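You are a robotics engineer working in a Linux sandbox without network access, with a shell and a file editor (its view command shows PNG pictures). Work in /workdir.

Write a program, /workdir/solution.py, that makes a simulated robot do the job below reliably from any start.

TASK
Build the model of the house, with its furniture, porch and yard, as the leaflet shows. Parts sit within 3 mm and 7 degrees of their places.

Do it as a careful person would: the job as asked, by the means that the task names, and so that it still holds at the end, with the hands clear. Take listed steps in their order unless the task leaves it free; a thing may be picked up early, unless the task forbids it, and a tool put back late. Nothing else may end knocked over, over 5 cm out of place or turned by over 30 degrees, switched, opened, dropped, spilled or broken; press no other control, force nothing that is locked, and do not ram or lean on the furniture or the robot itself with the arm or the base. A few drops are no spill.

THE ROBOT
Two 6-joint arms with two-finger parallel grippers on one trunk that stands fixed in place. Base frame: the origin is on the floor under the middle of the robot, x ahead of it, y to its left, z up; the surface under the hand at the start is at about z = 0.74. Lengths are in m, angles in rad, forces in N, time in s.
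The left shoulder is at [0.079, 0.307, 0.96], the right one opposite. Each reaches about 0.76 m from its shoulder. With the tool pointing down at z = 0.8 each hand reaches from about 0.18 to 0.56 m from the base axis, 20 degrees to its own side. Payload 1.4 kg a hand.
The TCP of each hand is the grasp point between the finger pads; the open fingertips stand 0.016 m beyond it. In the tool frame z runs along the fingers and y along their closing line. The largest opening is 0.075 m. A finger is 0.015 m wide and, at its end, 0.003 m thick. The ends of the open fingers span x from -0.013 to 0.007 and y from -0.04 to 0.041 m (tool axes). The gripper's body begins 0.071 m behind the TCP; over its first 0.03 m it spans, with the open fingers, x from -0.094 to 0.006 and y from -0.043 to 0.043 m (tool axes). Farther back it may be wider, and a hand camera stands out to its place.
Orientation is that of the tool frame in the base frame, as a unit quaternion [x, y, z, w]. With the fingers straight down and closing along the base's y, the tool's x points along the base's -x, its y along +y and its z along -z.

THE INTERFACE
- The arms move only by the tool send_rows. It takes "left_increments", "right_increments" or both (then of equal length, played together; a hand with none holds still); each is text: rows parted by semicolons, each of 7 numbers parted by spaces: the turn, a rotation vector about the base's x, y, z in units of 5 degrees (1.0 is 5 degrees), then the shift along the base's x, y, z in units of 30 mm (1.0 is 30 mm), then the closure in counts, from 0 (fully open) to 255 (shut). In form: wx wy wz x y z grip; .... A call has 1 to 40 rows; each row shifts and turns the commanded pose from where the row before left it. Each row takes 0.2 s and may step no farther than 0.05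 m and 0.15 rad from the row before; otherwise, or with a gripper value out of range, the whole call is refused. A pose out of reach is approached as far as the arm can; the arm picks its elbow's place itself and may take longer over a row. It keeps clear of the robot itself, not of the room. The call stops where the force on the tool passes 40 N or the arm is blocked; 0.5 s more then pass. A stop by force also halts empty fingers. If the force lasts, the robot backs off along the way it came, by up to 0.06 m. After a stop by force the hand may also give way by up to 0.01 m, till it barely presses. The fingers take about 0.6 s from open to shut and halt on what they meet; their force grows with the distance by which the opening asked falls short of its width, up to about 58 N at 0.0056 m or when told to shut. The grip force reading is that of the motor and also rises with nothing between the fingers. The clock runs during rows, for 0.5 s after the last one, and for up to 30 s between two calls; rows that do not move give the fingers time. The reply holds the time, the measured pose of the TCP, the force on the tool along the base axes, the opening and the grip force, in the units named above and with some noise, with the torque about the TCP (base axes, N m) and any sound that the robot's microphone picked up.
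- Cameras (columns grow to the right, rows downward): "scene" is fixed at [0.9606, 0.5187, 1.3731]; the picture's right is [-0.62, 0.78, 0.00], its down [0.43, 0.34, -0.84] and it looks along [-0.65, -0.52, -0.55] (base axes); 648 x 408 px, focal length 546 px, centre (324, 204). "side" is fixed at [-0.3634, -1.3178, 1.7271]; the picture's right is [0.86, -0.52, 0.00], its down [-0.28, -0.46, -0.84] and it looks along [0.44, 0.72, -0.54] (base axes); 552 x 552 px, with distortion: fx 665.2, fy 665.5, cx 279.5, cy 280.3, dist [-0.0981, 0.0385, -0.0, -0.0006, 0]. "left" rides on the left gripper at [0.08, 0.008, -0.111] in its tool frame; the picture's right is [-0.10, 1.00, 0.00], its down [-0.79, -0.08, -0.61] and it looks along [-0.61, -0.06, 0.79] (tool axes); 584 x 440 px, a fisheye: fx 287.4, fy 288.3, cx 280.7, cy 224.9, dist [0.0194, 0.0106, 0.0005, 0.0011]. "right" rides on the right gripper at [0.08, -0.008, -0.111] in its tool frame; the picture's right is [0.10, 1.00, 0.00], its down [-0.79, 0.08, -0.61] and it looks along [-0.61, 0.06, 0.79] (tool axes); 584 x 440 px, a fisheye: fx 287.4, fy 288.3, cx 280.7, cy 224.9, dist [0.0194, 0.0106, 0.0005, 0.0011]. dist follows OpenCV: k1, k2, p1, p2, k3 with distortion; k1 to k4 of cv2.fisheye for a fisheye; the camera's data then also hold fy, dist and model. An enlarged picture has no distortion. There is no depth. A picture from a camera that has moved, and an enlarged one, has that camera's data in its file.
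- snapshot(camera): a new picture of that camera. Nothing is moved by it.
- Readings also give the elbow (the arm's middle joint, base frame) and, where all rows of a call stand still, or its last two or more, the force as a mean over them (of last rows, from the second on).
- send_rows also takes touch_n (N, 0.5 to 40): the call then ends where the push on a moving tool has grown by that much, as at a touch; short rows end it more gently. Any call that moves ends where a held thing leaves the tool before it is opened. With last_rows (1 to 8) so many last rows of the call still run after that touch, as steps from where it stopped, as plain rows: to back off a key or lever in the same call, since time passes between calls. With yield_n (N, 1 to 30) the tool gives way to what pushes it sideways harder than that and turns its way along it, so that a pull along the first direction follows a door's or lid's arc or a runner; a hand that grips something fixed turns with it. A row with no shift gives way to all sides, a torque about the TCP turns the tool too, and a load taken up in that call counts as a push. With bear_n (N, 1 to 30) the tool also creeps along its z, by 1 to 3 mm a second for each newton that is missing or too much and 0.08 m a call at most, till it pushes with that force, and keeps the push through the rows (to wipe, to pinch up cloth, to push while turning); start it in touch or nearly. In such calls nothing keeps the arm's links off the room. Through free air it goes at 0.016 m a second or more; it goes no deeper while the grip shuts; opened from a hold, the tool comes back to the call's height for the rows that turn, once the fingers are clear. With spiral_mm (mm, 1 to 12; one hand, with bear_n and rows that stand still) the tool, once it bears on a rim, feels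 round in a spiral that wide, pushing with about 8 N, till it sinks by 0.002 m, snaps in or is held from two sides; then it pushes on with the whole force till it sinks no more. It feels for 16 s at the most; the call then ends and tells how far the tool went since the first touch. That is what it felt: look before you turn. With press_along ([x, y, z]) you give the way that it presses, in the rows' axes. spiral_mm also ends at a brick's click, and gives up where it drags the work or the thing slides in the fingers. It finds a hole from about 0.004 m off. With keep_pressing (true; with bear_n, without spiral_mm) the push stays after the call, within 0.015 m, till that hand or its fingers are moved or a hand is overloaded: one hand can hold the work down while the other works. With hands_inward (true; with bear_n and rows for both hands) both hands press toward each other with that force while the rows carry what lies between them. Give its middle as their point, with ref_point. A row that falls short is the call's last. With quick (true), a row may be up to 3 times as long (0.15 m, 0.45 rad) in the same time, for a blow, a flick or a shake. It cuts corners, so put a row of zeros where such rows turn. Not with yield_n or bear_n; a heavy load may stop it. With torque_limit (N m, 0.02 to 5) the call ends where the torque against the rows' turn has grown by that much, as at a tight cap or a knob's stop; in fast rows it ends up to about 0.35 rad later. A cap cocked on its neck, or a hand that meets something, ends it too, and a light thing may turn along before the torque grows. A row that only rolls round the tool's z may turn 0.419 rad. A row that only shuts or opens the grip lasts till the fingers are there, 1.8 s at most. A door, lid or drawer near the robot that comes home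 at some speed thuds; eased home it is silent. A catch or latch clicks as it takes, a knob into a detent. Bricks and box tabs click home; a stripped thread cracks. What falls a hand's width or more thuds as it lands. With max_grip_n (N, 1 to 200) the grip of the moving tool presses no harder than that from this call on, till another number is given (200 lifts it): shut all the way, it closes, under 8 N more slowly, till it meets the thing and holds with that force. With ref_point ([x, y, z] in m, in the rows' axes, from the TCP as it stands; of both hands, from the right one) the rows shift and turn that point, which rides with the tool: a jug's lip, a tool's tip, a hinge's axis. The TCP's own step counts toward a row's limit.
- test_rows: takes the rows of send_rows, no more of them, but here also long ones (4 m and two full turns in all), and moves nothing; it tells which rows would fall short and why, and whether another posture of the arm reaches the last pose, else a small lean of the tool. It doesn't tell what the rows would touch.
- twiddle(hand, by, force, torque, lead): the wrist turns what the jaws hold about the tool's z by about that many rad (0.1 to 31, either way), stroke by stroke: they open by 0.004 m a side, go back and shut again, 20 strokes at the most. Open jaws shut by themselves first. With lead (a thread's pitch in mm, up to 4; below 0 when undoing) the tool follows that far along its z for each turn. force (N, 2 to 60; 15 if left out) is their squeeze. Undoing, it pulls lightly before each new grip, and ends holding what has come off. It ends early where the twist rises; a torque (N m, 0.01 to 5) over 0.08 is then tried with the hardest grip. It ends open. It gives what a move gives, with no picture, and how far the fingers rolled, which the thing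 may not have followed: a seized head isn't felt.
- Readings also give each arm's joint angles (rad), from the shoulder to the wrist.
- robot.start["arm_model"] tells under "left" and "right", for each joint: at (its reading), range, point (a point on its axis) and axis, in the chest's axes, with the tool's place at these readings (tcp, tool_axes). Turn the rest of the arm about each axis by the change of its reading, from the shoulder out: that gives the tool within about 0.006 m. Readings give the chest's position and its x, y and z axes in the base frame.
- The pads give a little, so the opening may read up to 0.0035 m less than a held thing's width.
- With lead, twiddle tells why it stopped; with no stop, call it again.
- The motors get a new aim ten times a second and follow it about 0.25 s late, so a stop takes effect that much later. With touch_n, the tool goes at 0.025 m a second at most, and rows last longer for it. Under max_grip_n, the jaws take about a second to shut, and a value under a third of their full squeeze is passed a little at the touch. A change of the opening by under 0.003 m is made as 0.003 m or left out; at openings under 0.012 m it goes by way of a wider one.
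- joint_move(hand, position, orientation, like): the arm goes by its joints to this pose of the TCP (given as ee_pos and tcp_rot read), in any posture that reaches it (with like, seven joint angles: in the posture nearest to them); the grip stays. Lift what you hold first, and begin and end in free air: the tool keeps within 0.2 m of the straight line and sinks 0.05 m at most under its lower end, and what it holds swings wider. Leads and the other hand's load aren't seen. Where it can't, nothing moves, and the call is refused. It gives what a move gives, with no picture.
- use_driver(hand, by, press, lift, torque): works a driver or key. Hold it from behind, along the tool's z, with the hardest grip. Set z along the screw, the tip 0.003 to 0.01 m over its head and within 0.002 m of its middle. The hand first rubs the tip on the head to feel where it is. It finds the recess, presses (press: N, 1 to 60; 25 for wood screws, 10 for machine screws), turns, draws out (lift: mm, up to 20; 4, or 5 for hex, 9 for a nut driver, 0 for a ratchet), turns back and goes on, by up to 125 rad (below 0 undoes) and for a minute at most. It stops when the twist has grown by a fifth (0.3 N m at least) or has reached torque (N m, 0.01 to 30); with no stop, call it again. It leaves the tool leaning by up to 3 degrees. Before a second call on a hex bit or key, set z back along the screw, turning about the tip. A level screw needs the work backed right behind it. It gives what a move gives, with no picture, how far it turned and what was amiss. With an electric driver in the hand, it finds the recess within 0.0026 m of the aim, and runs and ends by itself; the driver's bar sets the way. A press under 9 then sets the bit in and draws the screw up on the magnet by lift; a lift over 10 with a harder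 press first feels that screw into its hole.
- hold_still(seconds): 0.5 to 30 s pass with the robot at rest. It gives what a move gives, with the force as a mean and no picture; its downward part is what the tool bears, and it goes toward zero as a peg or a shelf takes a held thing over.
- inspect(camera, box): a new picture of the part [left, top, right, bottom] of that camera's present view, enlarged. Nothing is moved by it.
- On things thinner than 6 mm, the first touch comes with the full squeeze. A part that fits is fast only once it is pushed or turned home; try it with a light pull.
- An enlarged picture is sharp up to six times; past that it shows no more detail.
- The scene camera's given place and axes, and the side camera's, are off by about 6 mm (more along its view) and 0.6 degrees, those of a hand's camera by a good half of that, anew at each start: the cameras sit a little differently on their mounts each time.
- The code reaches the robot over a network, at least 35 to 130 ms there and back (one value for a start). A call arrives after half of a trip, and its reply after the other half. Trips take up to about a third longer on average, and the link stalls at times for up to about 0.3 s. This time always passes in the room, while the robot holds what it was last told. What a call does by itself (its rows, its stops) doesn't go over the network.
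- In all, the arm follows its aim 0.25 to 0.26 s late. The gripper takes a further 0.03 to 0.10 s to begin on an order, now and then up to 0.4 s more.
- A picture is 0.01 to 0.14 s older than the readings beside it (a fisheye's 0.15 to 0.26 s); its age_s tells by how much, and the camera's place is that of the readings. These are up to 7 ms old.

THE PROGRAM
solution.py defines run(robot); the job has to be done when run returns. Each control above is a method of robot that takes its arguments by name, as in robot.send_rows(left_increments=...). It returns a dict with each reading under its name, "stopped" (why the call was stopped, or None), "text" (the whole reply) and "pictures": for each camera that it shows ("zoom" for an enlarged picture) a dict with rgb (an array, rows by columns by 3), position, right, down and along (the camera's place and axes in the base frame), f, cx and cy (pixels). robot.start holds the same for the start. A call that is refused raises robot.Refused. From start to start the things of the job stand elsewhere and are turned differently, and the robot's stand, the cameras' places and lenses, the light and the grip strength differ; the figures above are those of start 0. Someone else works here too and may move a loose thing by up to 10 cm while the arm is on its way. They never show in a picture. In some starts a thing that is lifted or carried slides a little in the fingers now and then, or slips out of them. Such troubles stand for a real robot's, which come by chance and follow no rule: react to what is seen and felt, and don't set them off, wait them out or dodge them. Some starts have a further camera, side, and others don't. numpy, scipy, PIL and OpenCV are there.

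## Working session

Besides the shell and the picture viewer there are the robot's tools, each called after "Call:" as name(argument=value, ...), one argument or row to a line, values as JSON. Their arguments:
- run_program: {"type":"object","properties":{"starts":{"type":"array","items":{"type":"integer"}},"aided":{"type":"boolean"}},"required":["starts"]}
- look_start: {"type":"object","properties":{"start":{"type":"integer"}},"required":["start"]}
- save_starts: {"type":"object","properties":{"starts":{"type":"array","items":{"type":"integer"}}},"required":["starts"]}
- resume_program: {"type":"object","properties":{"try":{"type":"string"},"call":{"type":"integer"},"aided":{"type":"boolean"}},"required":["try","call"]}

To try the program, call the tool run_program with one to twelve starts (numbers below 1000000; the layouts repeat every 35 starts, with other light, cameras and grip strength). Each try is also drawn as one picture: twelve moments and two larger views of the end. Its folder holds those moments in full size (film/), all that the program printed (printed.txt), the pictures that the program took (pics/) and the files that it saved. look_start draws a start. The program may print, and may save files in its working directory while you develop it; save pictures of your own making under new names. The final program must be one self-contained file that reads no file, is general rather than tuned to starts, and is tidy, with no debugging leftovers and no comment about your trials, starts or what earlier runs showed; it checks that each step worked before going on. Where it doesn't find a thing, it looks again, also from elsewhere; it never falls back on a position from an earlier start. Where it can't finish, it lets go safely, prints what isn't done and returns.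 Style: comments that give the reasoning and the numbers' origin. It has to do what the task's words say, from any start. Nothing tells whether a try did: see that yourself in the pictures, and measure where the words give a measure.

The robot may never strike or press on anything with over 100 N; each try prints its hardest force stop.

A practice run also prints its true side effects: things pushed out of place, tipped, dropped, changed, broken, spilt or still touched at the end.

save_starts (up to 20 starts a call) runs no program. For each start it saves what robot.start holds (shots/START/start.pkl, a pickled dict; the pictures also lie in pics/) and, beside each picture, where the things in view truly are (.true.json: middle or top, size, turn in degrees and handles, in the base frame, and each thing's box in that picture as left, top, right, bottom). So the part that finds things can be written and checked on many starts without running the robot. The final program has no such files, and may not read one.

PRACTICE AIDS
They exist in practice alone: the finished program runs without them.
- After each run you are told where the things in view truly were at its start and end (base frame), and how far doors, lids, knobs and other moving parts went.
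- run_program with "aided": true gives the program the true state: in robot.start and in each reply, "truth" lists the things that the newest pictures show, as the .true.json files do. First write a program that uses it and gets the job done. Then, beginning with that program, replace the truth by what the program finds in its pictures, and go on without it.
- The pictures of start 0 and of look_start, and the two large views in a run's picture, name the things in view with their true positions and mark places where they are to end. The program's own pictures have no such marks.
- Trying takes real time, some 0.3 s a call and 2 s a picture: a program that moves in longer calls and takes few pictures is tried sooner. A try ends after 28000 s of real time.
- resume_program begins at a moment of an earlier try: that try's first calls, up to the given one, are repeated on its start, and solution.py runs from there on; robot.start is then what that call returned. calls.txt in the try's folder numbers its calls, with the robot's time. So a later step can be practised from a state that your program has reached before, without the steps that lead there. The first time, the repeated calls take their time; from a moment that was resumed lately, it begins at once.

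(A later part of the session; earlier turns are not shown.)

View /workdir/v/a.png

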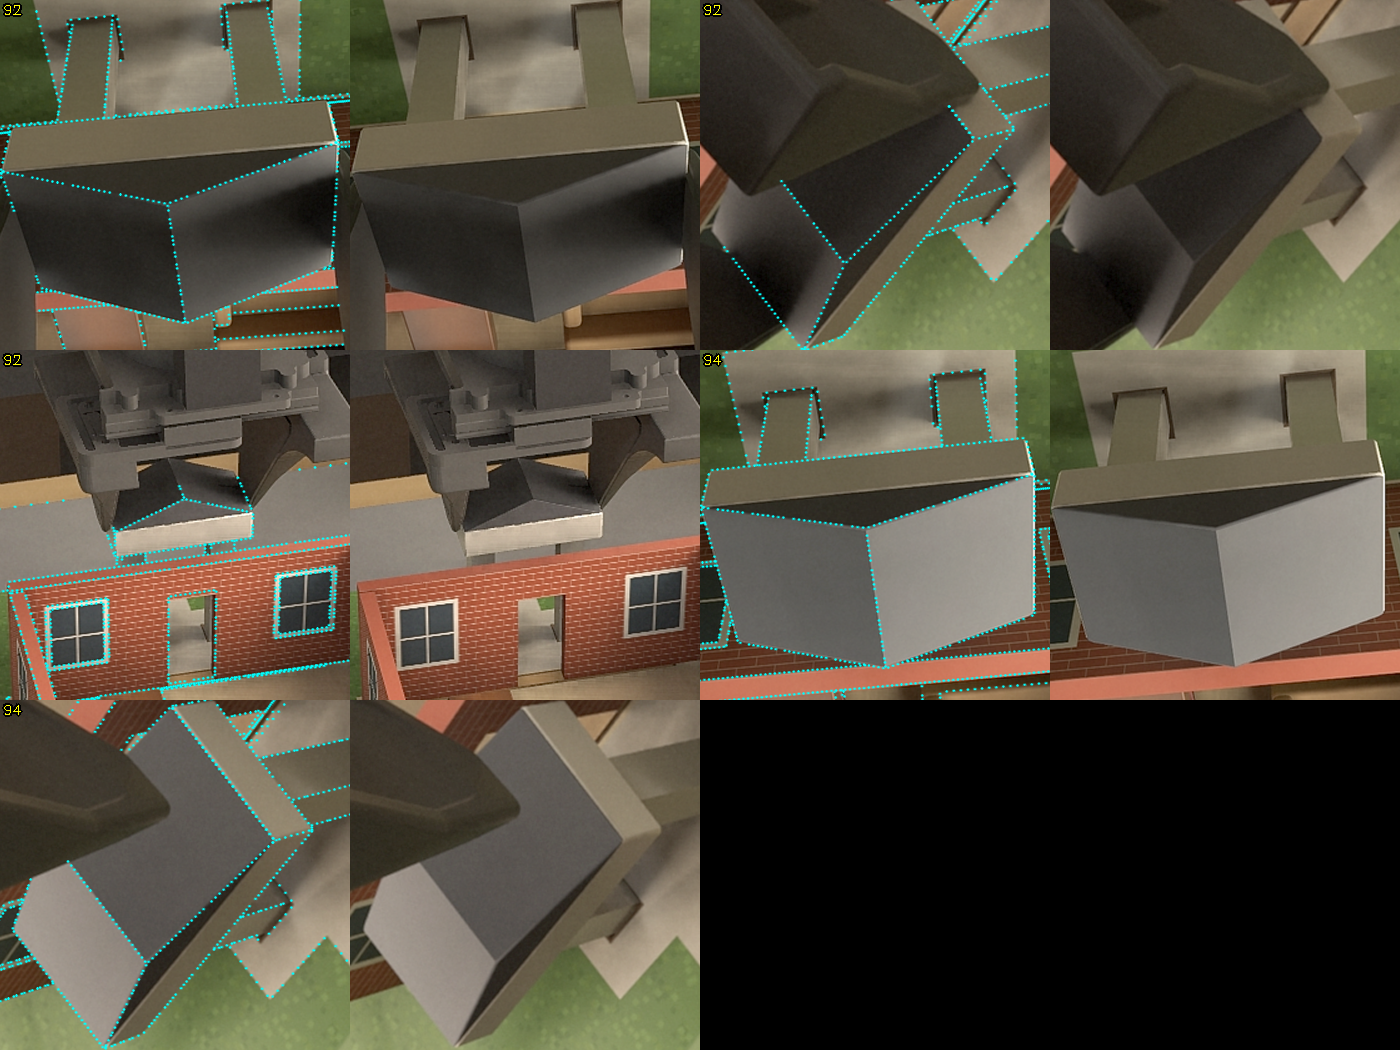

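```bash
cd /workdir/dev; cat c_arm.py
```

```text
# ----------------------------------------------------------------------------------------------
# The arms. Link lengths are those of robot.start["arm_model"]; the locked third joint is left out.
# ----------------------------------------------------------------------------------------------

SIDES = {'left': 1, 'right': -1}
DOWN = np.diag([-1.0, 1.0, -1.0])       # the tool pointing straight down
WRIST = np.array([-0.044, 0, -0.1663])  # where the last two axes meet, in the tool's frame
# The joints' ranges less 0.08 rad, since the controller cuts rows short 0.04 rad before the ends.
# The elbow also keeps 0.3 rad from straight (0.24), where the arm gets weak and unsteady.
LOWEST = np.array([-1.4, -1.45, 0.55, -1.45, 0.3, -1.98])
HIGHEST = np.array([1.9, 1.98, 2.85, 1.45, 2.84, 1.98])
LEVERS = np.array([0.45, 0.45, 0.35, 0.25, 0.2, 0.12])  # about how far the hand's parts go per radian
WIDEST = 0.075
PARKED = np.array([-0.6, -0.05, 1.85, 1.3, np.pi / 2, 0])  # an idle arm waits high up, out to its own side

# A finger's sections, measured with the other hand's camera: height above the TCP, front and back
# along the tool's x, and the outer face's distance from half the opening.
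FINGER = np.array(((-15.2, 6.4, -4, 3), (-4, 7, -15, 5), (7, 7, -25, 6.8), (16, 7, -33, 9.3), (25, 7, -41, 13.3),
                   (42, 7, -57, 20.4), (52, 7, -86.3, 24.5), (60, 7, -92, 24.5)))


def finger_ring(h, opening=0, count=2):
    """Points round a finger at height h. Its inner face leans by 3 degrees, so it pinches with its end."""
    front, back, outer = (np.interp(h, FINGER[:, 0], column) for column in FINGER.T[1:])
    return np.array([(x, opening / 2 + y, -h) for x in np.linspace(front, back, count) for y in (0.049 * (h + 16), outer)])


def finger_solids(opening, sections=len(FINGER)):
    return [Solid(np.vstack([finger_ring(h, opening) for h in pair]) * (1, side, 1))
            for side in (-1, 1) for pair in itertools.pairwise(FINGER[:sections, 0])]


RAIL = Shape([box((-100, 7), 124, (-92, -56))])


@functools.cache
def hand_shape(opening):
    """Fingers (opening in mm), rail, wrist, and the camera on its stalk."""
    return Shape(finger_solids(opening) + RAIL.solids + [lathe(((58, -92), (66, -220)), None, (-44, 0), 8),
                                                         box((-15, 80), 24, (-131, -117)), box((68, 94), 40, (-125, -99))])


def hand_balls():
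    """The hand as balls (x, y, z, radius, side of the finger), with more margin away from the tips."""
    balls = [(x, y * side, z, 1 + 0.04 * (h + 15), side) for side in (-1, 1)
             for h, count in ((-15.2, 3), (-10, 4), (-4, 5), (2, 5), (9, 5), (17, 5), (27, 5), (39, 6), (52, 7))
             for x, y, z in finger_ring(h, 0, count)]
    balls += [(x, y, -77, 20, 0) for x in (-86, -60, -34, -8) for y in (-50, -25, 0, 25, 50)]
    balls += [(-44, 0, z, 38, 0) for z in (-110, -140, -170, -200)]
    balls += [(x, 0, -123, 15, 0) for x in (5, 25, 45, 62)] + [(80, 0, -111, 25, 0)]
    balls = np.array(balls)
    return balls[:, :3] * MM, balls[:, 3] * MM, balls[:, 4:] * Y / 2


HAND_POINTS, HAND_RADII, HAND_SLIDES = hand_balls()


def hand_points(opening):
    return HAND_POINTS + HAND_SLIDES * np.asarray(opening)[..., None, None]


# The upper arm, forearm and wrist link in their joints' frames, as shapes and as rows of balls.
LINK_SHAPES = [Shape([box(*spans)]) for spans in ((70, 80, (-40, 300)), ((-40, 285), 76, (-35, 95)), (80, 80, (-110, 35)))]
LINK_POINTS = [np.linspace(a, b, n) * MM for a, b, n in (((0, 0, 130), (0, 0, 264), 3), ((30, 0, 55), (245, 0, 55), 5),
                                                         ((0, 0, -20), (0, 0, -74), 2))]
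LINK_RADIUS = 0.055
# The robot's own platform, shoulders and mast.
TRUNK = [Body(Shape([solid]), np.eye(4)) for solid in (
    box((-200, 156), 960, (700, 855)), *(lathe(((122, 850), (122, 1010)), None, (60, y), 12) for y in (-300, 300)),
    lathe(((90, 850), (90, 1600)), None, (-35, 0), 8))]


class Keepout(Body):
    """A part of the robot where its controller believes it to be, which can be centimetres off the truth."""
    MARGIN = 9 * MM  # what the controller keeps clear, as test_rows tells


def link_frames(side, q, stretch=np.zeros(3)):
    """The frames of the six joints and of the tool."""
    q, s = np.moveaxis(q, -1, 0), np.moveaxis(stretch, -1, 0)[..., None]
    steps = ((2, -side * q[0], (0.06, 0.3 * side, 0.96)),
             (1, q[1], 0.02 * X + s[0] * Y),
             (1, q[2] - np.pi / 2, (0.264 + s[1]) * Z),
             (1, q[3] - np.pi / 2, (0.245 + s[2]) * X + 0.06 * Z),
             (0, side * (q[4] - np.pi / 2), -0.074 * Z),
             (2, side * q[5], (0, 0, 0)))
    frames = list(itertools.accumulate((pose(about(axis, radians), shift) for axis, radians, shift in steps), np.matmul))
    return frames + [frames[-1] @ pose(DOWN, -DOWN @ WRIST)]


def joints_for(side, T):
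    """Joint angles for a tool pose. Out of reach, the elbow's angle comes out below its range."""
    x, y, z = np.moveaxis(apply(T, WRIST) - (0.06, 0.3 * side, 0.96), -1, 0)
    azimuth = np.arctan2(y, x)
    M = about(2, -azimuth) @ T[..., :3, :3] @ DOWN
    pitch, roll = np.arctan2(M[..., 0, 2], M[..., 2, 2]), np.arctan2(M[..., 1, 0], M[..., 1, 1])
    swing = -np.arcsin(np.clip(M[..., 1, 2], -1, 1))
    r, z = np.hypot(x, y) - 0.02 + 0.074 * np.sin(pitch), z + 0.074 * np.cos(pitch)
    upper, fore = 0.264, np.hypot(0.245, 0.06)
    bend = np.arccos(np.clip((r * r + z * z - upper ** 2 - fore ** 2) / (2 * upper * fore), -1, 1))
    shoulder = np.arctan2(r, z) - np.arctan2(fore * np.sin(bend), upper + fore * np.cos(bend))
    elbow = bend + np.arctan2(0.06, 0.245)
    return np.stack([-side * azimuth, shoulder, elbow, pitch + np.pi - shoulder - elbow,
                     side * swing + np.pi / 2, side * roll], -1)


def slack(q):
    """How far (rad) the nearest joint is from the end of its range; negative beyond it."""
    return np.minimum(q - LOWEST, HIGHEST - q).min(-1)


def read_tool(reply, name):
    return pose(Rotation.from_quat(reply[name + '_tcp_rot']).as_matrix(), reply[name + '_ee_pos'])


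def read_joints(reply, name):
    """The joint angles come rounded to 1 mrad; the TCP's place, good to 0.1 mm, sharpens them."""
    q = np.delete(reply[name + '_joint angles'], 2)
    tools = link_frames(SIDES[name], q + np.vstack([np.zeros(6), 1e-5 * np.eye(6)]))[-1]
    weights = 1 / six(0.035, 0.06)
    J = difference(tools[1:], tools[0]).T / 1e-5 * weights[:, None]
    return q + np.linalg.solve(J.T @ J + np.eye(6) / 0.3e-3 ** 2, J.T @ (difference(read_tool(reply, name), tools[0]) * weights))


# What a hand's camera mostly looks at, in its own frame; and the fixed camera.
FIELD, FAR_FIELD = Shape([box(160, 160, (180, 300))]), Shape([box(250, 250, (900, 1100))])


def camera_pose(picture):
    u, _, v = np.linalg.svd(np.c_[picture['right'], picture['down'], picture['along']])
    return pose(u @ v, picture['position'])


class Calibration:
    """Where a hand's camera truly is for given joint readings: a Kalman filter fed by the pictures.

    The unknowns: the stand of the arm, the joints' zeros, their sag under the arm's weight, their
    play, three link lengths, the camera's mount, and a drift that is forgotten as the joints move.
    """
    STAND, ZERO, SAG, PLAY, LINKS, MOUNT, DRIFT = (slice(a, b) for a, b in itertools.pairwise((0, 6, 12, 18, 24, 27, 33, 39)))
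    WANDER = 0.08 * DEG
    NOISE = spread(0.03, 0.12)

    def __init__(self, side, mount, q):
        self.side, self.mount, self.q = side, mount, q
        self.state, self.play = np.zeros(39), np.zeros(6)
        self.covariance = np.diag(np.r_[
            six((1.2, 1.2, 2), (25, 25, 8)), np.full(6, 2.0) * DEG, np.r_[0, 0.1, 0.15, 0.8, 0.8, 0] * DEG,
            np.full(6, 0.08) * DEG, np.full(3, 1.5) * MM, six(0.5, 3.5), np.full(6, self.WANDER)] ** 2)

    def follow(self, q):
        """Take note of a new reading."""
        step = q - self.q
        self.play = np.clip(self.play + step / (0.12 * DEG), -1, 1)
        keep = np.ones(39)
        keep[self.DRIFT] = np.exp(-np.abs(step) / 0.05 - length(step) / 0.5 - 0.02)
        self.state *= keep
        self.covariance = self.covariance * np.outer(keep, keep) + np.diag((1 - keep ** 2) * self.WANDER ** 2)
        self.q = q

    def weights(self, q):
        """The torque (N m) of the links' weight at each joint, with guessed masses: only its course matters."""
        frames = link_frames(self.side, q)
        masses = ((1.0, (0, 0, 0.13)), (1.0, (0.12, 0, 0.05)), (0.45, (0, 0, -0.05)), (0.4, (0, 0, -0.02)), (0.7, (0, 0, -0.08)))
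        loads = [(mass, apply(frame, centre)) for (mass, centre), frame in zip(masses, frames[1:6])]
        torques = np.zeros(q.shape)
        for j in range(1, 5):
            axis = frames[j][..., :3, 1] if j < 4 else frames[j][..., :3, 0] * self.side
            arm = sum(mass * (centre - frames[j][..., :3, 3]) for mass, centre in loads[j - 1:])
            torques[..., j] = 9.81 * (arm[..., 0] * axis[..., 1] - arm[..., 1] * axis[..., 0])
        return torques

    def frames(self, q, s):
        """The true frames of the links and, last, of the camera, were the unknowns s."""
        true = q + s[..., self.ZERO] + s[..., self.SAG] * self.weights(q) + s[..., self.PLAY] * self.play + s[..., self.DRIFT]
        shoulder = at(60, 300 * self.side, 960)
        stand = nudged(shoulder, s[..., self.STAND]) @ inv(shoulder)
        frames = link_frames(self.side, true, s[..., self.LINKS])
        return [stand @ frame for frame in (*frames[1:4], frames[-1] @ (self.mount @ nudged(np.eye(4), s[..., self.MOUNT])))]

    def predict(self):
        """The camera's pose now, its covariance, and its derivatives by the unknowns."""
        poses = self.frames(self.q, self.state + np.vstack([np.zeros(39), 1e-5 * np.eye(39)]))[-1]
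        J = difference(poses[1:], poses[0]).T / 1e-5
        return poses[0], J @ self.covariance @ J.T + self.NOISE, J

    def learn(self, seen, covariance):
        """Take over the pose and covariance that a fit made of the prediction."""
        T, expected, J = self.predict()
        gain = self.covariance @ J.T @ np.linalg.inv(expected)
        self.state += gain @ difference(seen, T)
        self.covariance -= gain @ (expected - covariance) @ gain.T
        self.covariance = (self.covariance + self.covariance.T) / 2


class Arm:
    """One arm: where it truly is, what it holds, and how it is moved."""
    # About how far (rad) each joint stays behind its command by friction, seen in slow sweeps.
    DEAD_BAND = np.array([1.5, 5.5, 3, 4.5, 3.5, 3]) * 1e-3
    EMPTY = 1.5 * MM  # the thinnest part has 5 mm, and the pads give by 3.5 mm at most
    STRAIN = 15 * MM  # in free air, friction changes the tool's lag by up to 13 mm; more means that it presses

    def __init__(self, robot, name):
        self.robot, self.name, self.side = robot, name, SIDES[name]
        self.q = self.aim = read_joints(robot.start, name)
        self.grip, self.load, self.other, self.trend = 0, None, None, np.zeros(6)
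        self.hand = Body(None, None)
        self.free_lag = self.lag  # as it was after the last way through free air
        self.trail = [self.q]  # the corners of its last ways
        self.wary = 0  # a further margin, after the controller has cut a move short
        self.forget()
        self.take_reading(robot.start)

    def forget(self):
        """Back to what the robot says of itself."""
        mount = inv(read_tool(self.robot.start, self.name)) @ camera_pose(self.robot.start['pictures'][self.name])
        self.calibration, self.hand.local = Calibration(self.side, mount, self.q), inv(mount)
        self.update()

    def take_reading(self, reply):
        self.q, self.opening = read_joints(reply, self.name), reply[self.name + '_opening']
        self.calibration.follow(self.q)
        self.hand.shape = hand_shape(round(self.opening / MM))
        self.update()

    def update(self):
        """A new body for the camera, so that older pictures keep the pose they were taken from."""
        *links, camera = self.calibration.frames(self.q, self.calibration.state)
        self.hand.parent = self.camera = Body(FIELD, camera)
        self.links = [Body(shape, T) for shape, T in zip(LINK_SHAPES, links)]

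    @property
    def parked(self):
        return np.allclose(self.q, PARKED, atol=0.06)

    @property
    def lag(self):
        """How far the joints are behind their command, less friction's share: by weight, or by what is in the way."""
        return self.aim - self.q - self.DEAD_BAND * self.trend

    @property
    def cargo(self):
        """Points all over what it holds, in the tool's frame."""
        return apply(self.load.local, self.load.shape.skin(8 * MM)) if self.load else None

    def cameras(self, q):
        """The true pose of the camera at these readings."""
        return self.calibration.frames(q, self.calibration.state)[-1]

    def tool(self, q):
        return self.cameras(q) @ self.hand.local

    def joints(self, T, rounds=3):
        """The readings at which the tool truly stands at T."""
        q = joints_for(self.side, T)
        for _ in range(rounds):
            q = joints_for(self.side, link_frames(self.side, q)[-1] @ inv(self.tool(q)) @ T)
        return q

    def bodies(self, q=None, opening=None):
        """The links and the hand, as they are or as they would be; truly, and then by the readings."""
        q, opening = (self.q, self.opening) if q is None else (q, opening)
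        shapes = [*LINK_SHAPES, hand_shape(round(min(opening, WIDEST) / MM))]
        *links, camera = self.calibration.frames(q, self.calibration.state)
        read = link_frames(self.side, q)
        return [*map(Body, shapes, [*links, camera @ self.hand.local]), *map(Keepout, shapes, [*read[1:4], read[-1]])]

    def clearances(self, q, opening, obstacles, load=None):
        """How far the arm and a load (points in the tool's frame) stay from the obstacles, and from what the controller guards."""
        *links, camera = self.calibration.frames(q, self.calibration.state)
        tool, read, hand = camera @ self.hand.local, link_frames(self.side, q), hand_points(opening)
        guarded = [body for body in obstacles if isinstance(body, Keepout)]
        real = [body for body in obstacles if not isinstance(body, Keepout)]

        def balls(frames):
            return np.concatenate([apply(T, points) for T, points in zip(frames, LINK_POINTS)], 1)

        truly = [(apply(tool, hand), HAND_RADII, real + TRUNK), (balls(links), LINK_RADIUS, real)]
        truly += [] if load is None else [(apply(tool, load), 0, real + TRUNK)]
        believed = [(apply(read[-1], hand), HAND_RADII + Keepout.MARGIN, guarded + TRUNK),
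                    (balls(read[1:4]), LINK_RADIUS + Keepout.MARGIN, guarded + TRUNK[-1:])]
        return np.stack([np.min([gaps(*check, 0.04).min(1) for check in checks], 0) for checks in (truly, believed)], -1) - (0, self.wary)

    def clearance(self, *arguments):
        return self.clearances(*arguments).min(1)

    def send(self, aims, rest=1, **options):
        """Lead the command through these joint angles, a row each, and then rest some rows."""
        tools = link_frames(self.side, np.vstack([self.aim, *aims] + [aims[-1]] * rest))[-1]
        rows = [' '.join(f'{v:.5f}' for v in step) + f' {self.grip}' for step in difference(tools[1:], tools[:-1]) / six(5, 30)]
        for step in np.diff([self.aim, *aims], axis=0):
            self.trend = np.clip(self.trend + step / self.DEAD_BAND, -1, 1)
        self.aim = aims[-1]
        for start in range(0, len(rows), 40):
            try:
                reply = self.robot.send_rows(**{self.name + '_increments': ';'.join(rows[start:start + 40])}, **options)
                self.take_reading(reply)
                self.other.take_reading(reply)
                reason = reply['stopped'] or 'out of reach' in reply['text'] and 'a pose was out of reach'
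                self.wary = min(self.wary + 6 * MM * ('would meet' in reply['text']), 18 * MM)
            except self.robot.Refused as refusal:
                reason = refusal
            if reason or self.load and self.opening < self.EMPTY:
                # After a stop, or a row that fell short, the command is back where the arm is.
                self.aim, self.trend = self.q, np.zeros(6)
                raise Stopped(self, reason or 'its fingers are empty')

    def follow(self, path, speed=0.04, lag=None):
        """Go along a line of joint readings, at speed metres a row, setting off and arriving gently.

        The command leads by the present lag, or by the one given, and by friction's share. That
        flips where a joint turns back by more than the 2 mrad that it scatters anyway.
        """
        steps = np.diff([self.q, *path], axis=0)
        headings = list(itertools.accumulate(steps / 1e-3, lambda heading, step: np.clip(heading + step, -1, 1), initial=self.trend))
        path = np.vstack([self.aim, path + (self.lag if lag is None else lag) + self.DEAD_BAND * headings[1:]])
        legs = np.diff(path, axis=0)
        # A row may turn the tool by 0.15 rad at most. Very short rows get lost, so a short move is one row.
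        rows = np.r_[0, np.cumsum(np.maximum(np.abs(legs) @ LEVERS / speed, np.abs(legs).sum(1) / 0.14) + 1e-9)]
        count = int(np.ceil(rows[-1])) + 2 * (rows[-1] > 1)
        pace = np.minimum(1, np.minimum(np.arange(1, count + 1), np.arange(count, 0, -1)) / 2)
        marks = np.cumsum(pace) / pace.sum() * rows[-1]
        self.send(np.array([np.interp(marks, rows, column) for column in path.T]).T)

    def glide(self, goal, share=1.0, lag=None):
        """Take the tool to goal, or this share of the way, in a straight line. Says whether it went freely."""
        start = self.hand.T
        self.follow(self.joints(nudged(start, np.linspace(0, share, 9)[1:, None] * difference(goal, start))), 0.016, lag)
        # Move after move against something would build up a hard push, so the command is taken back.
        pressing = self.miss(self.tool(self.q + self.lag - self.free_lag)) > self.STRAIN
        if pressing:
            self.follow([self.q], 0.016, self.free_lag)
        return not pressing

    def miss(self, goal):
        """How far the fingertips and the load are from where goal has them. Height counts for less."""
        points = np.vstack([Z * Kind.PINCH, *([apply(self.load.local, self.load.shape.corners)] if self.load else [])])
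        return length((apply(self.hand.T, points) - apply(goal, points)) * (1, 1, 0.6)).max()

    def settle(self, goal, tolerance, tries=4):
        """Each move ends up to some millimetres off, by friction; make up for that by the readings."""
        for _ in range(tries):
            if self.miss(goal) < tolerance or not self.glide(goal, 0.75):
                break

    def set_opening(self, opening):
        """Takes effect with the next move."""
        self.grip = int(round(255 * (1 - min(opening, WIDEST) / WIDEST)))

    def open(self, opening):
        self.set_opening(opening)
        self.send([self.aim])

    def shut(self, force):
        self.grip = 255
        self.send([self.aim], rest=3, max_grip_n=force)
```

```bash
cd /workdir/dev; cat h_build.py
```

```text
# ----------------------------------------------------------------------------------------------
# Handling: taking a part and putting it down, each watched and checked.
# ----------------------------------------------------------------------------------------------

GRIP = 35           # N
HOVER = 4 * MM      # a part is lined up this far above each gate
PECK = 5.5 * MM     # and then lowered this far past it; on the rim, these soft joints make about 4 N of that
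CHAMFER = 1 * MM    # a part that is farther than this past a gate isn't on its rim
ALIGNED = 1.1 * MM  # the holes leave 1.25 mm a side
CENTRED = 0.7 * MM  # about one small move in three ends this near its aim
TRIES = 3           # after so many troubles with a held part, it is set down and taken afresh


def in_hand(part):
    """How a part may sit in the fingers: the pads fix it but for a slide and a turn between them."""
    return spread((0.4, 6, 0.4), (2.5, 0.35, 3), part.local[:3, 3] - Z * Kind.PINCH)


class Placing:
    """An arm, the part that it holds, and the seat and way round that this is to go into."""

    def __init__(self, arm, seat, turn):
        self.arm, self.part, self.seat, self.turn = arm, arm.load, seat, turn
        self.watchers, self.shift = [arm], np.eye(4)

    def tool(self, height):
        """The tool's pose that has the part this high over its seat."""
        return self.seat.above(height) @ self.shift @ self.turn @ inv(self.part.local)

    def errors(self):
        return self.part.corners - apply(self.seat.T @ self.shift @ self.turn, self.part.shape.corners)

    @property
    def height(self):
        return self.errors()[:, 2].max()

    @property
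    def aside(self):
        return np.sqrt(np.mean(length(self.errors()[:, :2]) ** 2))


class Handler(Scene):
    def roomiest(self, arm, tools, openings, obstacles):
        """The first of these openings that leaves the fingers 3 mm of room at the tool poses, or else the last."""
        q = arm.joints(np.array(tools))
        openings = np.minimum(openings, WIDEST)
        return next((opening for opening in openings if arm.clearance(q, opening, obstacles).min() > 3 * MM), openings[-1])

    def retreat(self, arm):
        """Draw the open fingers off what they are round, the way that gets them clearest."""
        start, obstacles = arm.hand.T, self.obstacles() + (arm.other.bodies() if arm.other.load else [])
        along = start[:3, 2]
        shifts = np.array([unit(-along + aside) * distance for distance in (0.045, 0.03, 0.02)
                           for aside in (0, 0.6 * Z, *np.outer((0.5, -0.5, 1.5, -1.5), start[:3, 0]))])
        q = arm.joints(shifted(start, shifts[:, None] * np.linspace(0.2, 1, 5)[:, None]))
        room = arm.clearance(q.reshape(-1, 6), arm.opening, obstacles).reshape(len(q), -1)
        worth = 3 * room.min(1) + room[:, -1].clip(None, 0.015) + 0.005 * (unit(shifts) @ -along) + slack(q).min(1).clip(None, 0)
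        arm.glide(shifted(start, shifts[worth.argmax()]))

    def release(self, arm):
        """Open as wide as there is room, so that the fingers leave without brushing the part."""
        obstacles = [thing for thing in self.obstacles(arm.load) if thing not in (TOP, self.tray, self.base)]
        obstacles += arm.other.bodies() if arm.other.load else []
        arm.load = None
        arm.open(self.roomiest(arm, [arm.hand.T], arm.opening + MM + LEAVE_GAP * np.array([3, 2, 1.5, 1]), obstacles))
        self.retreat(arm)

    def grasp(self, arm, part, grasp, width):
        """Shut the fingers on a part, wherever it stands, or in the other hand."""
        giver, planned = arm.other if arm.other.load is part else None, part.T
        arm.set_opening(width + TAKE_GAP)
        self.travel(arm, arm.joints(backed(planned @ grasp)))
        # It may have been moved while the arm was on its way. One view tells its height and lean
        # poorly, so those are held to what is known.
        doubt = in_hand(part) if giver else spread((0.5, 0.5, 2), (2, 2, 0.4), planned[:3, 3] - part.middle)
        views = self.pictures(self.arms if giver else [arm], part.corners, 0.05)
        if sum(len(view.edges_of(part, self.things)[0]) for view in views) < 25:  # the fingers hide it
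            views += self.overlook(part.corners)
        if not self.measure(views, part, doubt, reach=4 * MM) or not giver and self.face_about(views, part):
            part.shunned.append(grasp)
            self.doubts |= {} if giver else {part: 1}
            raise Trouble(f'the {part.kind.name} does not show before the {arm.name} hand')
        if not giver and any(thing.near(part, 0.05) for thing in self.doubtful):
            raise Trouble(f'things are not as they were round the {part.kind.name}')
        goal = part.T @ grasp
        if np.isinf(rate(arm, goal[None, None], width + TAKE_GAP, self.obstacles(part), -0.04)):
            raise NoWay(f'the {part.kind.name} needs another grasp')
        arm.settle(backed(goal), 3 * MM, 1)
        arm.glide(backed(goal, 2 * MM))
        arm.settle(goal, 1.1 * MM)
        arm.shut(GRIP)
        # The pads give, so the opening reads a little short.
        if not -3.5 * MM < arm.opening - width < 2 * MM:
            part.shunned.append(grasp)
            self.doubts |= {} if giver else {part: 1}
            arm.open(max(width + TAKE_GAP, arm.opening + LEAVE_GAP))
            self.retreat(arm)
            raise Trouble(f'the fingers missed the {part.kind.name}')
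        arm.load, part.squared, part.failures = part, inv(grasp), 0
        part.attach(arm.hand)
        part.square()

    def take(self, arm, part, grasp, width):
        """Pick a part up, or take it from the other hand."""
        self.grasp(arm, part, grasp, width)
        if arm.other.load is part:
            self.release(arm.other)
        else:
            arm.glide(shifted(arm.hand.T, Z * (part.kind.depth + 12 * MM)))

    def attend(self, placing, heights):
        """Bring the other hand's camera to bear on the seat, out of the way of the arm at these heights."""
        arm, seat = placing.arm, placing.seat
        swept = [body for h in heights for body in arm.bodies(arm.joints(placing.tool(h)), arm.opening + LEAVE_GAP)]
        if self.face([arm.other], seat.middle, [arm.camera.T], seat, swept):
            placing.watchers.append(arm.other)

    def watch(self, placing):
        """Measure the held part against its seat."""
        part, seat = placing.part, placing.seat
        points = np.vstack([part.corners, seat.corners[seat.shape.corners[:, 2] <= 0]])
        views = self.pictures(placing.watchers, points)
        if seat.gates[0] or len(views) < 2 or part.failures:  # one camera alone tells little of how far off things are
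            views += self.overlook(points)
        part.square()
        shown = self.measure(views, part, in_hand(part), [seat.parent])
        if self.face_about(views, part):
            part.squared = part.squared @ at(yaw=180)
            raise Trouble(f'the {part.kind.name} is held the other way round')
        if not shown and (part.failures < 2 * TRIES or seat.gates[0]):  # on level ground it can be set down unseen
            raise Trouble(f'the {part.kind.name} does not show in the {placing.arm.name} hand')
        if not self.doubts.keys().isdisjoint(seat.lineage()):
            raise Trouble(f'the place of the {part.kind.name} has moved')

    def way_in(self, seat, part, gate):
        """The shift that gives a part room at a gate made by other parts, which stand as their play lets them."""
        neighbours = [thing for thing in self.things if thing.parent is seat.parent and thing is not part]
        if seat.kind is PORCH and gate:
            tops = [apply(inv(seat.T) @ thing.T, Z * COLUMN.shape.high[2]) for thing in neighbours if thing.kind is COLUMN]
            return pose(p=np.mean(tops, 0) * (1, 1, 0))
        shifts = lattice(np.linspace(-1.2, 1.2, 13), np.linspace(-1.2, 1.2, 13), 0)
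        room = gaps(apply(seat.above(gate - 5 * MM) @ shifts, part.shape.skin(4 * MM)), 0, neighbours, 1.5 * MM).min(1)
        return shifts[(room - 0.1 * length(shifts[:, :3, 3])).argmax()]

    def thread(self, placing, gate):
        """Get the part through a gate. Each move ends about a millimetre off, so it may take some tries."""
        arm, inside = placing.arm, gate - PECK / 2
        for _ in range(8):
            self.watch(placing)
            if placing.height < inside:
                return
            far = arm.miss(placing.tool(gate + HOVER)) > 4 * ALIGNED
            if placing.height > gate - CHAMFER:
                arm.settle(placing.tool(gate + HOVER), ALIGNED, 5)
                if far:
                    continue
            lag = arm.lag
            arm.glide(placing.tool(gate - PECK))
            if inside < placing.height < gate - CHAMFER:  # it is in, and friction has held the arm back
                arm.glide(placing.tool(gate - PECK))
            if placing.height > inside:
                arm.glide(placing.tool(gate + HOVER), lag=lag)
        raise Trouble(f'the {placing.part.kind.name} did not go in')

    def set_down(self, placing):
        """Centre the part just over its seat, let go, and see how it sits."""
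        arm, part, seat = placing.arm, placing.part, placing.seat
        if seat in self.seats:
            # Half of the play of what it is on is made up for.
            placing.shift = pose(p=apply(inv(seat.T), seat.ideal[:3, 3]) * (0.5, 0.5, 0)) @ BIAS.get(seat.kind, np.eye(4))
        for tries in range(9):
            if placing.height < seat.kind.drop and (placing.aside < CENTRED or tries > 5 or seat not in self.seats):
                break
            if not arm.glide(placing.tool(0.5 * MM - 0.2 * MM * tries), 0.8 if tries else 1):
                break
        if placing.height > seat.kind.drop + MM:
            raise Trouble(f'the {seat.kind.name} does not go down')
        self.place(part, seat.landing(part))
        self.release(arm)
        shown = self.measure(self.pictures(placing.watchers, part.corners), part, part.play, [seat.parent])
        self.place(part, part.T)
        if not shown or not seat.holds(part):
            self.doubts[part] = 1

    def put(self, arm, seat, turn):
        """Bring the held part to a seat and into it, watched by both hands' cameras."""
        placing, part, kind = Placing(arm, seat, turn), arm.load, seat.kind
        # The house may be moved while the arm is on its way, so the part comes in above all of it if it can.
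        near = seat.gates[0] + OVERHEAD
        skyline = max(thing.corners[:, 2].max() for thing in self.things if seat.lineage()[-1] in thing.lineage())
        tops = np.linspace(max(near, skyline - seat.T[2, 3] + kind.depth + 10 * MM), near, 5)
        costs = rate(arm, np.array([[placing.tool(top)] for top in tops]), arm.opening, self.obstacles(part), SPARES[0])
        top = tops[np.r_[np.isfinite(costs[:-1]), True].argmax()]
        self.travel(arm, arm.joints(placing.tool(top)))
        self.attend(placing, (top, near, 0))
        self.watch(placing)
        if any(thing.near(seat, 0.05) for thing in self.doubtful):
            raise Trouble(f'things are not as they were round the place of the {kind.name}')
        if np.isinf(put_costs(arm, seat, (turn @ inv(part.local))[None], np.array([arm.opening + MM]),
                              self.obstacles(part), -0.04, kind.drop)[0, 0]):
            raise NoWay(f'the {kind.name} sits askew in the fingers')
        arm.settle(placing.tool(top), 3 * MM, 1)
        try:
            for number, gate in enumerate(seat.gates):
                placing.shift = self.way_in(seat, part, gate)
                # Between close neighbours the way down is made in short steps, each put right.
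                for height in np.linspace(placing.height, gate + HOVER, 4 if number else 2)[1:]:
                    arm.glide(placing.tool(height))
                    arm.settle(placing.tool(height), 1.5 * ALIGNED, 1)
                    if placing.height > height + 6 * MM:
                        raise Trouble(f'the {kind.name} is caught on its way down')
                if gate:
                    self.thread(placing, gate)
                else:
                    self.watch(placing)
            self.set_down(placing)
        except Trouble as trouble:
            if arm.load and not isinstance(trouble, Stopped):
                arm.glide(shifted(arm.hand.T, Z * max(near - placing.height, 5 * MM)))
            raise

    def reseat(self, seat, part):
        """Move a part within the play of its seat, without lifting it. Says whether a hand could get at it."""
        grasps, widths, costs = part.kind.grasps
        costs = np.array([take_costs(arm, part.kind, part.T, grasps, widths, self.obstacles(part)) + costs[:, None] for arm in self.arms])
        if np.isinf(costs.min()):
            return False
        a, i, k = np.unravel_index(costs.argmin(), costs.shape)
        arm, turn = self.arms[a], seat.way_round(part)
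        self.grasp(arm, part, part.kind.turns[k] @ grasps[i], widths[i])
        placing = Placing(arm, seat, turn)
        try:
            self.attend(placing, (0,))
            self.watch(placing)
            self.set_down(placing)
        finally:
            if arm.load:
                self.place(part, part.T)
                self.release(arm)
        return True

    def put_right(self, seat, part):
        """Look closely at a part that seems to sit badly, and move it if it does."""
        if self.confirm(part) and seat.holds(part) and not seat.true(part):
            part.reseats += 1
            part.buried = not self.reseat(seat, part) and not seat.tolerates(part)


# ----------------------------------------------------------------------------------------------
# Building: one move at a time, each chosen from how things stand now.
# ----------------------------------------------------------------------------------------------

PATIENCE = 16  # troubles in a row, without a step gained, before the job is given up
# The house is looked over before and after the walls are covered, and at the end: after so many steps.
INSPECTIONS = {number + after for number, (kind, _, _) in enumerate(STEPS) if kind in (FLOOR, ROOF) for after in (0, 1)} | {len(STEPS)}


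class Builder(Handler):
    inspected = None  # how many steps were done when the house was last looked over

    @property
    def held(self):
        return next((arm.load for arm in self.arms if arm.load), None)

    @property
    def done(self):
        """The parts of the steps that are done, from the first on."""
        return list(itertools.takewhile(lambda part: part and not part.buried, map(self.sitter, self.seats)))

    def spots(self, part, fall=None):
        """Places to set a part down: free holders that fit it, and level room that no seat needs.

        It stands there firmly, or, given a fall (mm), is held any way up and that high above.
        """
        kind, others = part.kind, self.obstacles(part)
        spots = [Seat(kind, T, self.tray) for kinds, T in SLOTS if kind in kinds]
        spots = [spot for spot in spots if gaps(spot.corners + Z * kind.depth, 0, [o for o in others if o is not self.tray]).min() > 3 * MM]
        tops = [(self.base, 130, 100, 0), (self.tray, 175, 450, 0)]
        tops += [(floor, 66, 46, 11) for floor in self.done if floor.kind is FLOOR and floor is not part]
        rests = np.array(kind.rests[:kind.stands] if fall is None else kind.rests)
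        for top, x, y, z in tops if len(rests) else ():
            local = at(RANDOM.uniform(-x, x, 2000), RANDOM.uniform(-y, y, 2000), z, RANDOM.uniform(0, 360, 2000)) @ RANDOM.choice(rests, 2000)
            local = local[(np.abs(apply(local, kind.shape.corners)[..., :2]) < (x * MM, y * MM)).all((1, 2))][:600]
            skin = apply(top.T @ local, kind.shape.skin(8 * MM))
            holes = [seat for seat in self.seats if seat.parent is top and seat.local[2, 3] < (z + 1) * MM]
            free = ((gaps(skin + Z * 3 * MM, 0, [top]).min(1) > 2.5 * MM) & (gaps(skin, 0, holes).min(1) > 0)
                    & (gaps(skin, 0, [o for o in others if o not in (top, TOP, self.tray)]).min(1) > 6 * MM))
            spots += [Seat(kind, at(z=fall or 0) @ T, top, (0,)) for T in local[free][:60]]
        # Both hands reach best straight ahead of the robot.
        return sorted(spots, key=lambda spot: length(spot.middle[:2] - (0.36, 0)) + 0.15 * RANDOM.random())

    def above(self, body, lowest, highest):
        """The parts, other than those of finished steps, that a body would meet between these lifts."""
        def depth(one, other):
            return -gaps(apply(one.T, one.shape.skin(4 * MM)), 0, [other]).min()

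        swept, but = [Body(body.shape, shifted(body.T, Z * lift)) for lift in np.linspace(lowest, highest, 5)], (body, self.held, *self.done)
        return [part for part in self.parts[1:] if part in self.things and part not in but
                and any(max(depth(part, other), depth(other, part)) > 2.2 * MM for other in swept)]

    def uppermost(self, part):
        """The part itself if it can be lifted, or else the one that has to come off it first."""
        def foot(body):
            return body.corners[:, 2].min()

        riders = [rider for rider in self.above(part, 6 * MM, 20 * MM) + self.riders(part) if foot(rider) > foot(part)]
        return self.uppermost(max(riders, key=foot)) if riders else part

    def plan(self, part, seat, *ignored):
        """The next move toward a seat; with less room to spare if there is no other way."""
        for spare in SPARES:
            with contextlib.suppress(NoWay):
                return next_move(self.arms, part, seat, lambda: self.spots(part), self.obstacles(part, *ignored), spare)
        return None

    def in_the_way(self, part, seat, others):
        """The hand as it would take a part if these others were gone, and those of them that it would meet."""
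        move = self.plan(part, seat, *others)
        if not move:
            return [], []
        _, arm, grasp, width = move
        q = arm.joints(np.array([part.T @ grasp, backed(part.T @ grasp)]))
        return arm.bodies(q[0], width + TAKE_GAP)[3:4], [other for other in others if arm.clearance(q, width + TAKE_GAP, [other]).min() < 2 * MM]

    def plan_aside(self, part, shunned=(), fall=None):
        """The next move that gets a part away from these places, best to where later steps won't hem it in."""
        later = [seat for seat in self.seats[len(self.done):] if seat.parent in self.things]
        spots = [spot for spot in self.spots(part, fall) if gaps(spot.corners, 0, shunned, 0.05).min() > 0.03]
        spots.sort(key=lambda spot: gaps(spot.corners, 0, later, 0.05).min() < 0.045)
        for spot, spare in itertools.product(spots[:25] + spots[25::5], SPARES[::2]):
            with contextlib.suppress(NoWay):
                return next_move(self.arms, part, spot, None, self.obstacles(part), spare)
        return None

    def plan_lay(self, part):
        """For a held part that can't be stood anywhere: lay it down, and let go as low as the fingers get."""
        return next(filter(None, (self.plan_aside(part, fall=fall) for fall in (0, 6, 12, 18))), None)

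    def perform(self, part, action, arm, *rest):
        if action == 'take':
            self.take(arm, part, *rest)
        elif action == 'put':
            self.put(arm, *rest)
        else:
            self.travel(arm, rest[0])
            self.take(rest[1], part, *rest[2:])

    def advance(self, seat):
        """One move toward filling a seat: with its part, or with what is in the way of that."""
        loose = [part for part in self.parts[1:] if part in self.things and part not in self.done]
        fitting = [part for part in loose if part.kind is seat.kind]
        fitting.sort(key=lambda part: (not part.buried, part is not self.held, any(self.sitter(other) is part for other in self.seats),
                                       length(part.middle - seat.middle)))
        blockers = [part for part in self.above(seat, 0, seat.gates[0] + OVERHEAD) if part is not fitting[0]]
        if fitting[0].buried and not blockers and not self.held:
            fitting[0].buried = False
            return None
        held, weary = self.held, self.held and self.held.failures >= TRIES
        move = weary and self.plan_aside(held)
        if move:
            self.perform(held, *move)
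            held.shunned.append(inv(held.squared))
            self.doubts |= dict.fromkeys((held, seat.parent), 1)
            return None
        for part in [] if blockers or fitting[0].buried else fitting:
            if self.held is part or not self.held and self.uppermost(part) is part:
                move = self.plan(part, seat)
                if move:
                    return self.perform(part, *move)
        wanted, others = [seat, fitting[0]], [part for part in loose if part not in fitting]
        neighbours = [part for part in others if any(part.near(place, place.shape.radius + 0.03) for place in wanted)]
        neighbours.sort(key=lambda part: min(length(part.middle - place.middle) for place in wanted))
        if not (held or blockers or fitting[0].buried):
            hand, blockers = self.in_the_way(fitting[0], seat, others)
            wanted += hand
        for part in [held] if held else map(self.uppermost, blockers + neighbours):
            move = self.plan_aside(part, [place for place in wanted if place is not part]) or weary and self.plan_lay(part)
            if move:
                return self.perform(part, *move)
        if not self.held:
            self.doubts[fitting[0]] = 1
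            fitting[0].lost = fitting[0].score < SURE and not fitting[0].seated  # it may be a mere likeness
        raise NoWay(f'no grasp brings the {seat.kind.name} to its place')

    def recover(self, arm):
        """After a stop: see whether the load is still there, and doubt all that the hand may have hit."""
        part, arm.load = arm.load, None
        arm.send([arm.aim], rest=3)
        if part and arm.opening > Arm.EMPTY:
            arm.load = part
        elif part:
            part.attach(None)
            part.lost = True
        tips = arm.hand.T[:3, 3]
        for thing in self.parts:
            if thing in self.things and thing is not self.held and gaps(tips[None], 0, [thing], 0.1)[0] < 0.04:
                self.doubts[thing] = 1

    def step(self):
        """Clear up a doubt, look for what is missing, or make a move. Says whether there is more to do."""
        done = self.done
        seat = self.seats[len(done)] if len(done) < len(self.seats) else None
        doubtful = [part for part in self.doubtful if part is not self.held]
        # A part that a later step needs may yet turn up; only the present step's can't be done without.
        needed = self.base.lost or seat and all(part not in self.things or part in done for part in self.parts if part.kind is seat.kind)
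        untrue = [(place, part) for place, part in zip(self.seats, done) if part.reseats < 3 and not place.true(part)]
        if doubtful:
            self.confirm(max(doubtful, key=lambda part: part.shape.radius))
        elif needed or any(part.searches < 2 for part in self.missing):
            self.seek()
            if self.missing:
                raise Trouble('not found: ' + ', '.join(part.kind.name for part in self.missing))
        elif untrue and not self.held:
            self.put_right(*untrue[0])
        elif self.inspected != len(done) and not self.held and len(done) in INSPECTIONS:
            self.inspected = len(done)
            self.inspect()
        elif seat:
            self.advance(seat)
        else:
            return False
        return True

    def build(self):
        troubles, best, stopped = 0, 0, None
        for _ in range(30 * len(self.seats)):
            try:
                if stopped:
                    self.recover(stopped)
                    stopped = None
                if not self.step():
                    return
            except Trouble as trouble:
                print(f'Step {len(self.done) + 1}: {trouble}.')
                troubles, stopped = troubles + 1, getattr(trouble, 'arm', None)
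                if self.held:
                    self.held.failures += 1
            if len(self.done) > best:
                troubles, best = 0, len(self.done)
                for arm in self.arms:
                    arm.wary = 0
            if troubles > PATIENCE:
                return

    def finish(self):
        """Set down what is still held, and take the hands away."""
        for _ in range(3):
            with contextlib.suppress(Trouble):
                move = self.held and (self.plan_aside(self.held) or self.plan_lay(self.held))
                if move:
                    self.perform(self.held, *move)
        for arm in self.arms:
            with contextlib.suppress(Trouble):
                if arm.load:
                    # With no place for it, it is lowered till it is just clear of what is under it.
                    drops = np.arange(0, 0.3, 0.004)
                    q = arm.joints(shifted(arm.hand.T, -drops[:, None] * Z))
                    free = (slack(q) > 0) & (arm.clearance(q, arm.opening, self.obstacles(arm.load), arm.cargo) > 0)
                    arm.follow(q[:max(1, free.argmin())], 0.016)
                    self.release(arm)
                self.park(arm)


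def run(robot):
    builder = Builder(robot)
    for _ in range(4):
        try:
            builder.survey()
        except Trouble as trouble:
            print(f'Looking round: {trouble}.')
            builder.finish()
            builder.forget()
        else:
            builder.build()
            break
    builder.finish()
    undone = [seat.kind.name for seat in builder.seats if not builder.sitter(seat)]
    print('Not in place: ' + ', '.join(undone) + '.' if undone else 'The house is built.')
```

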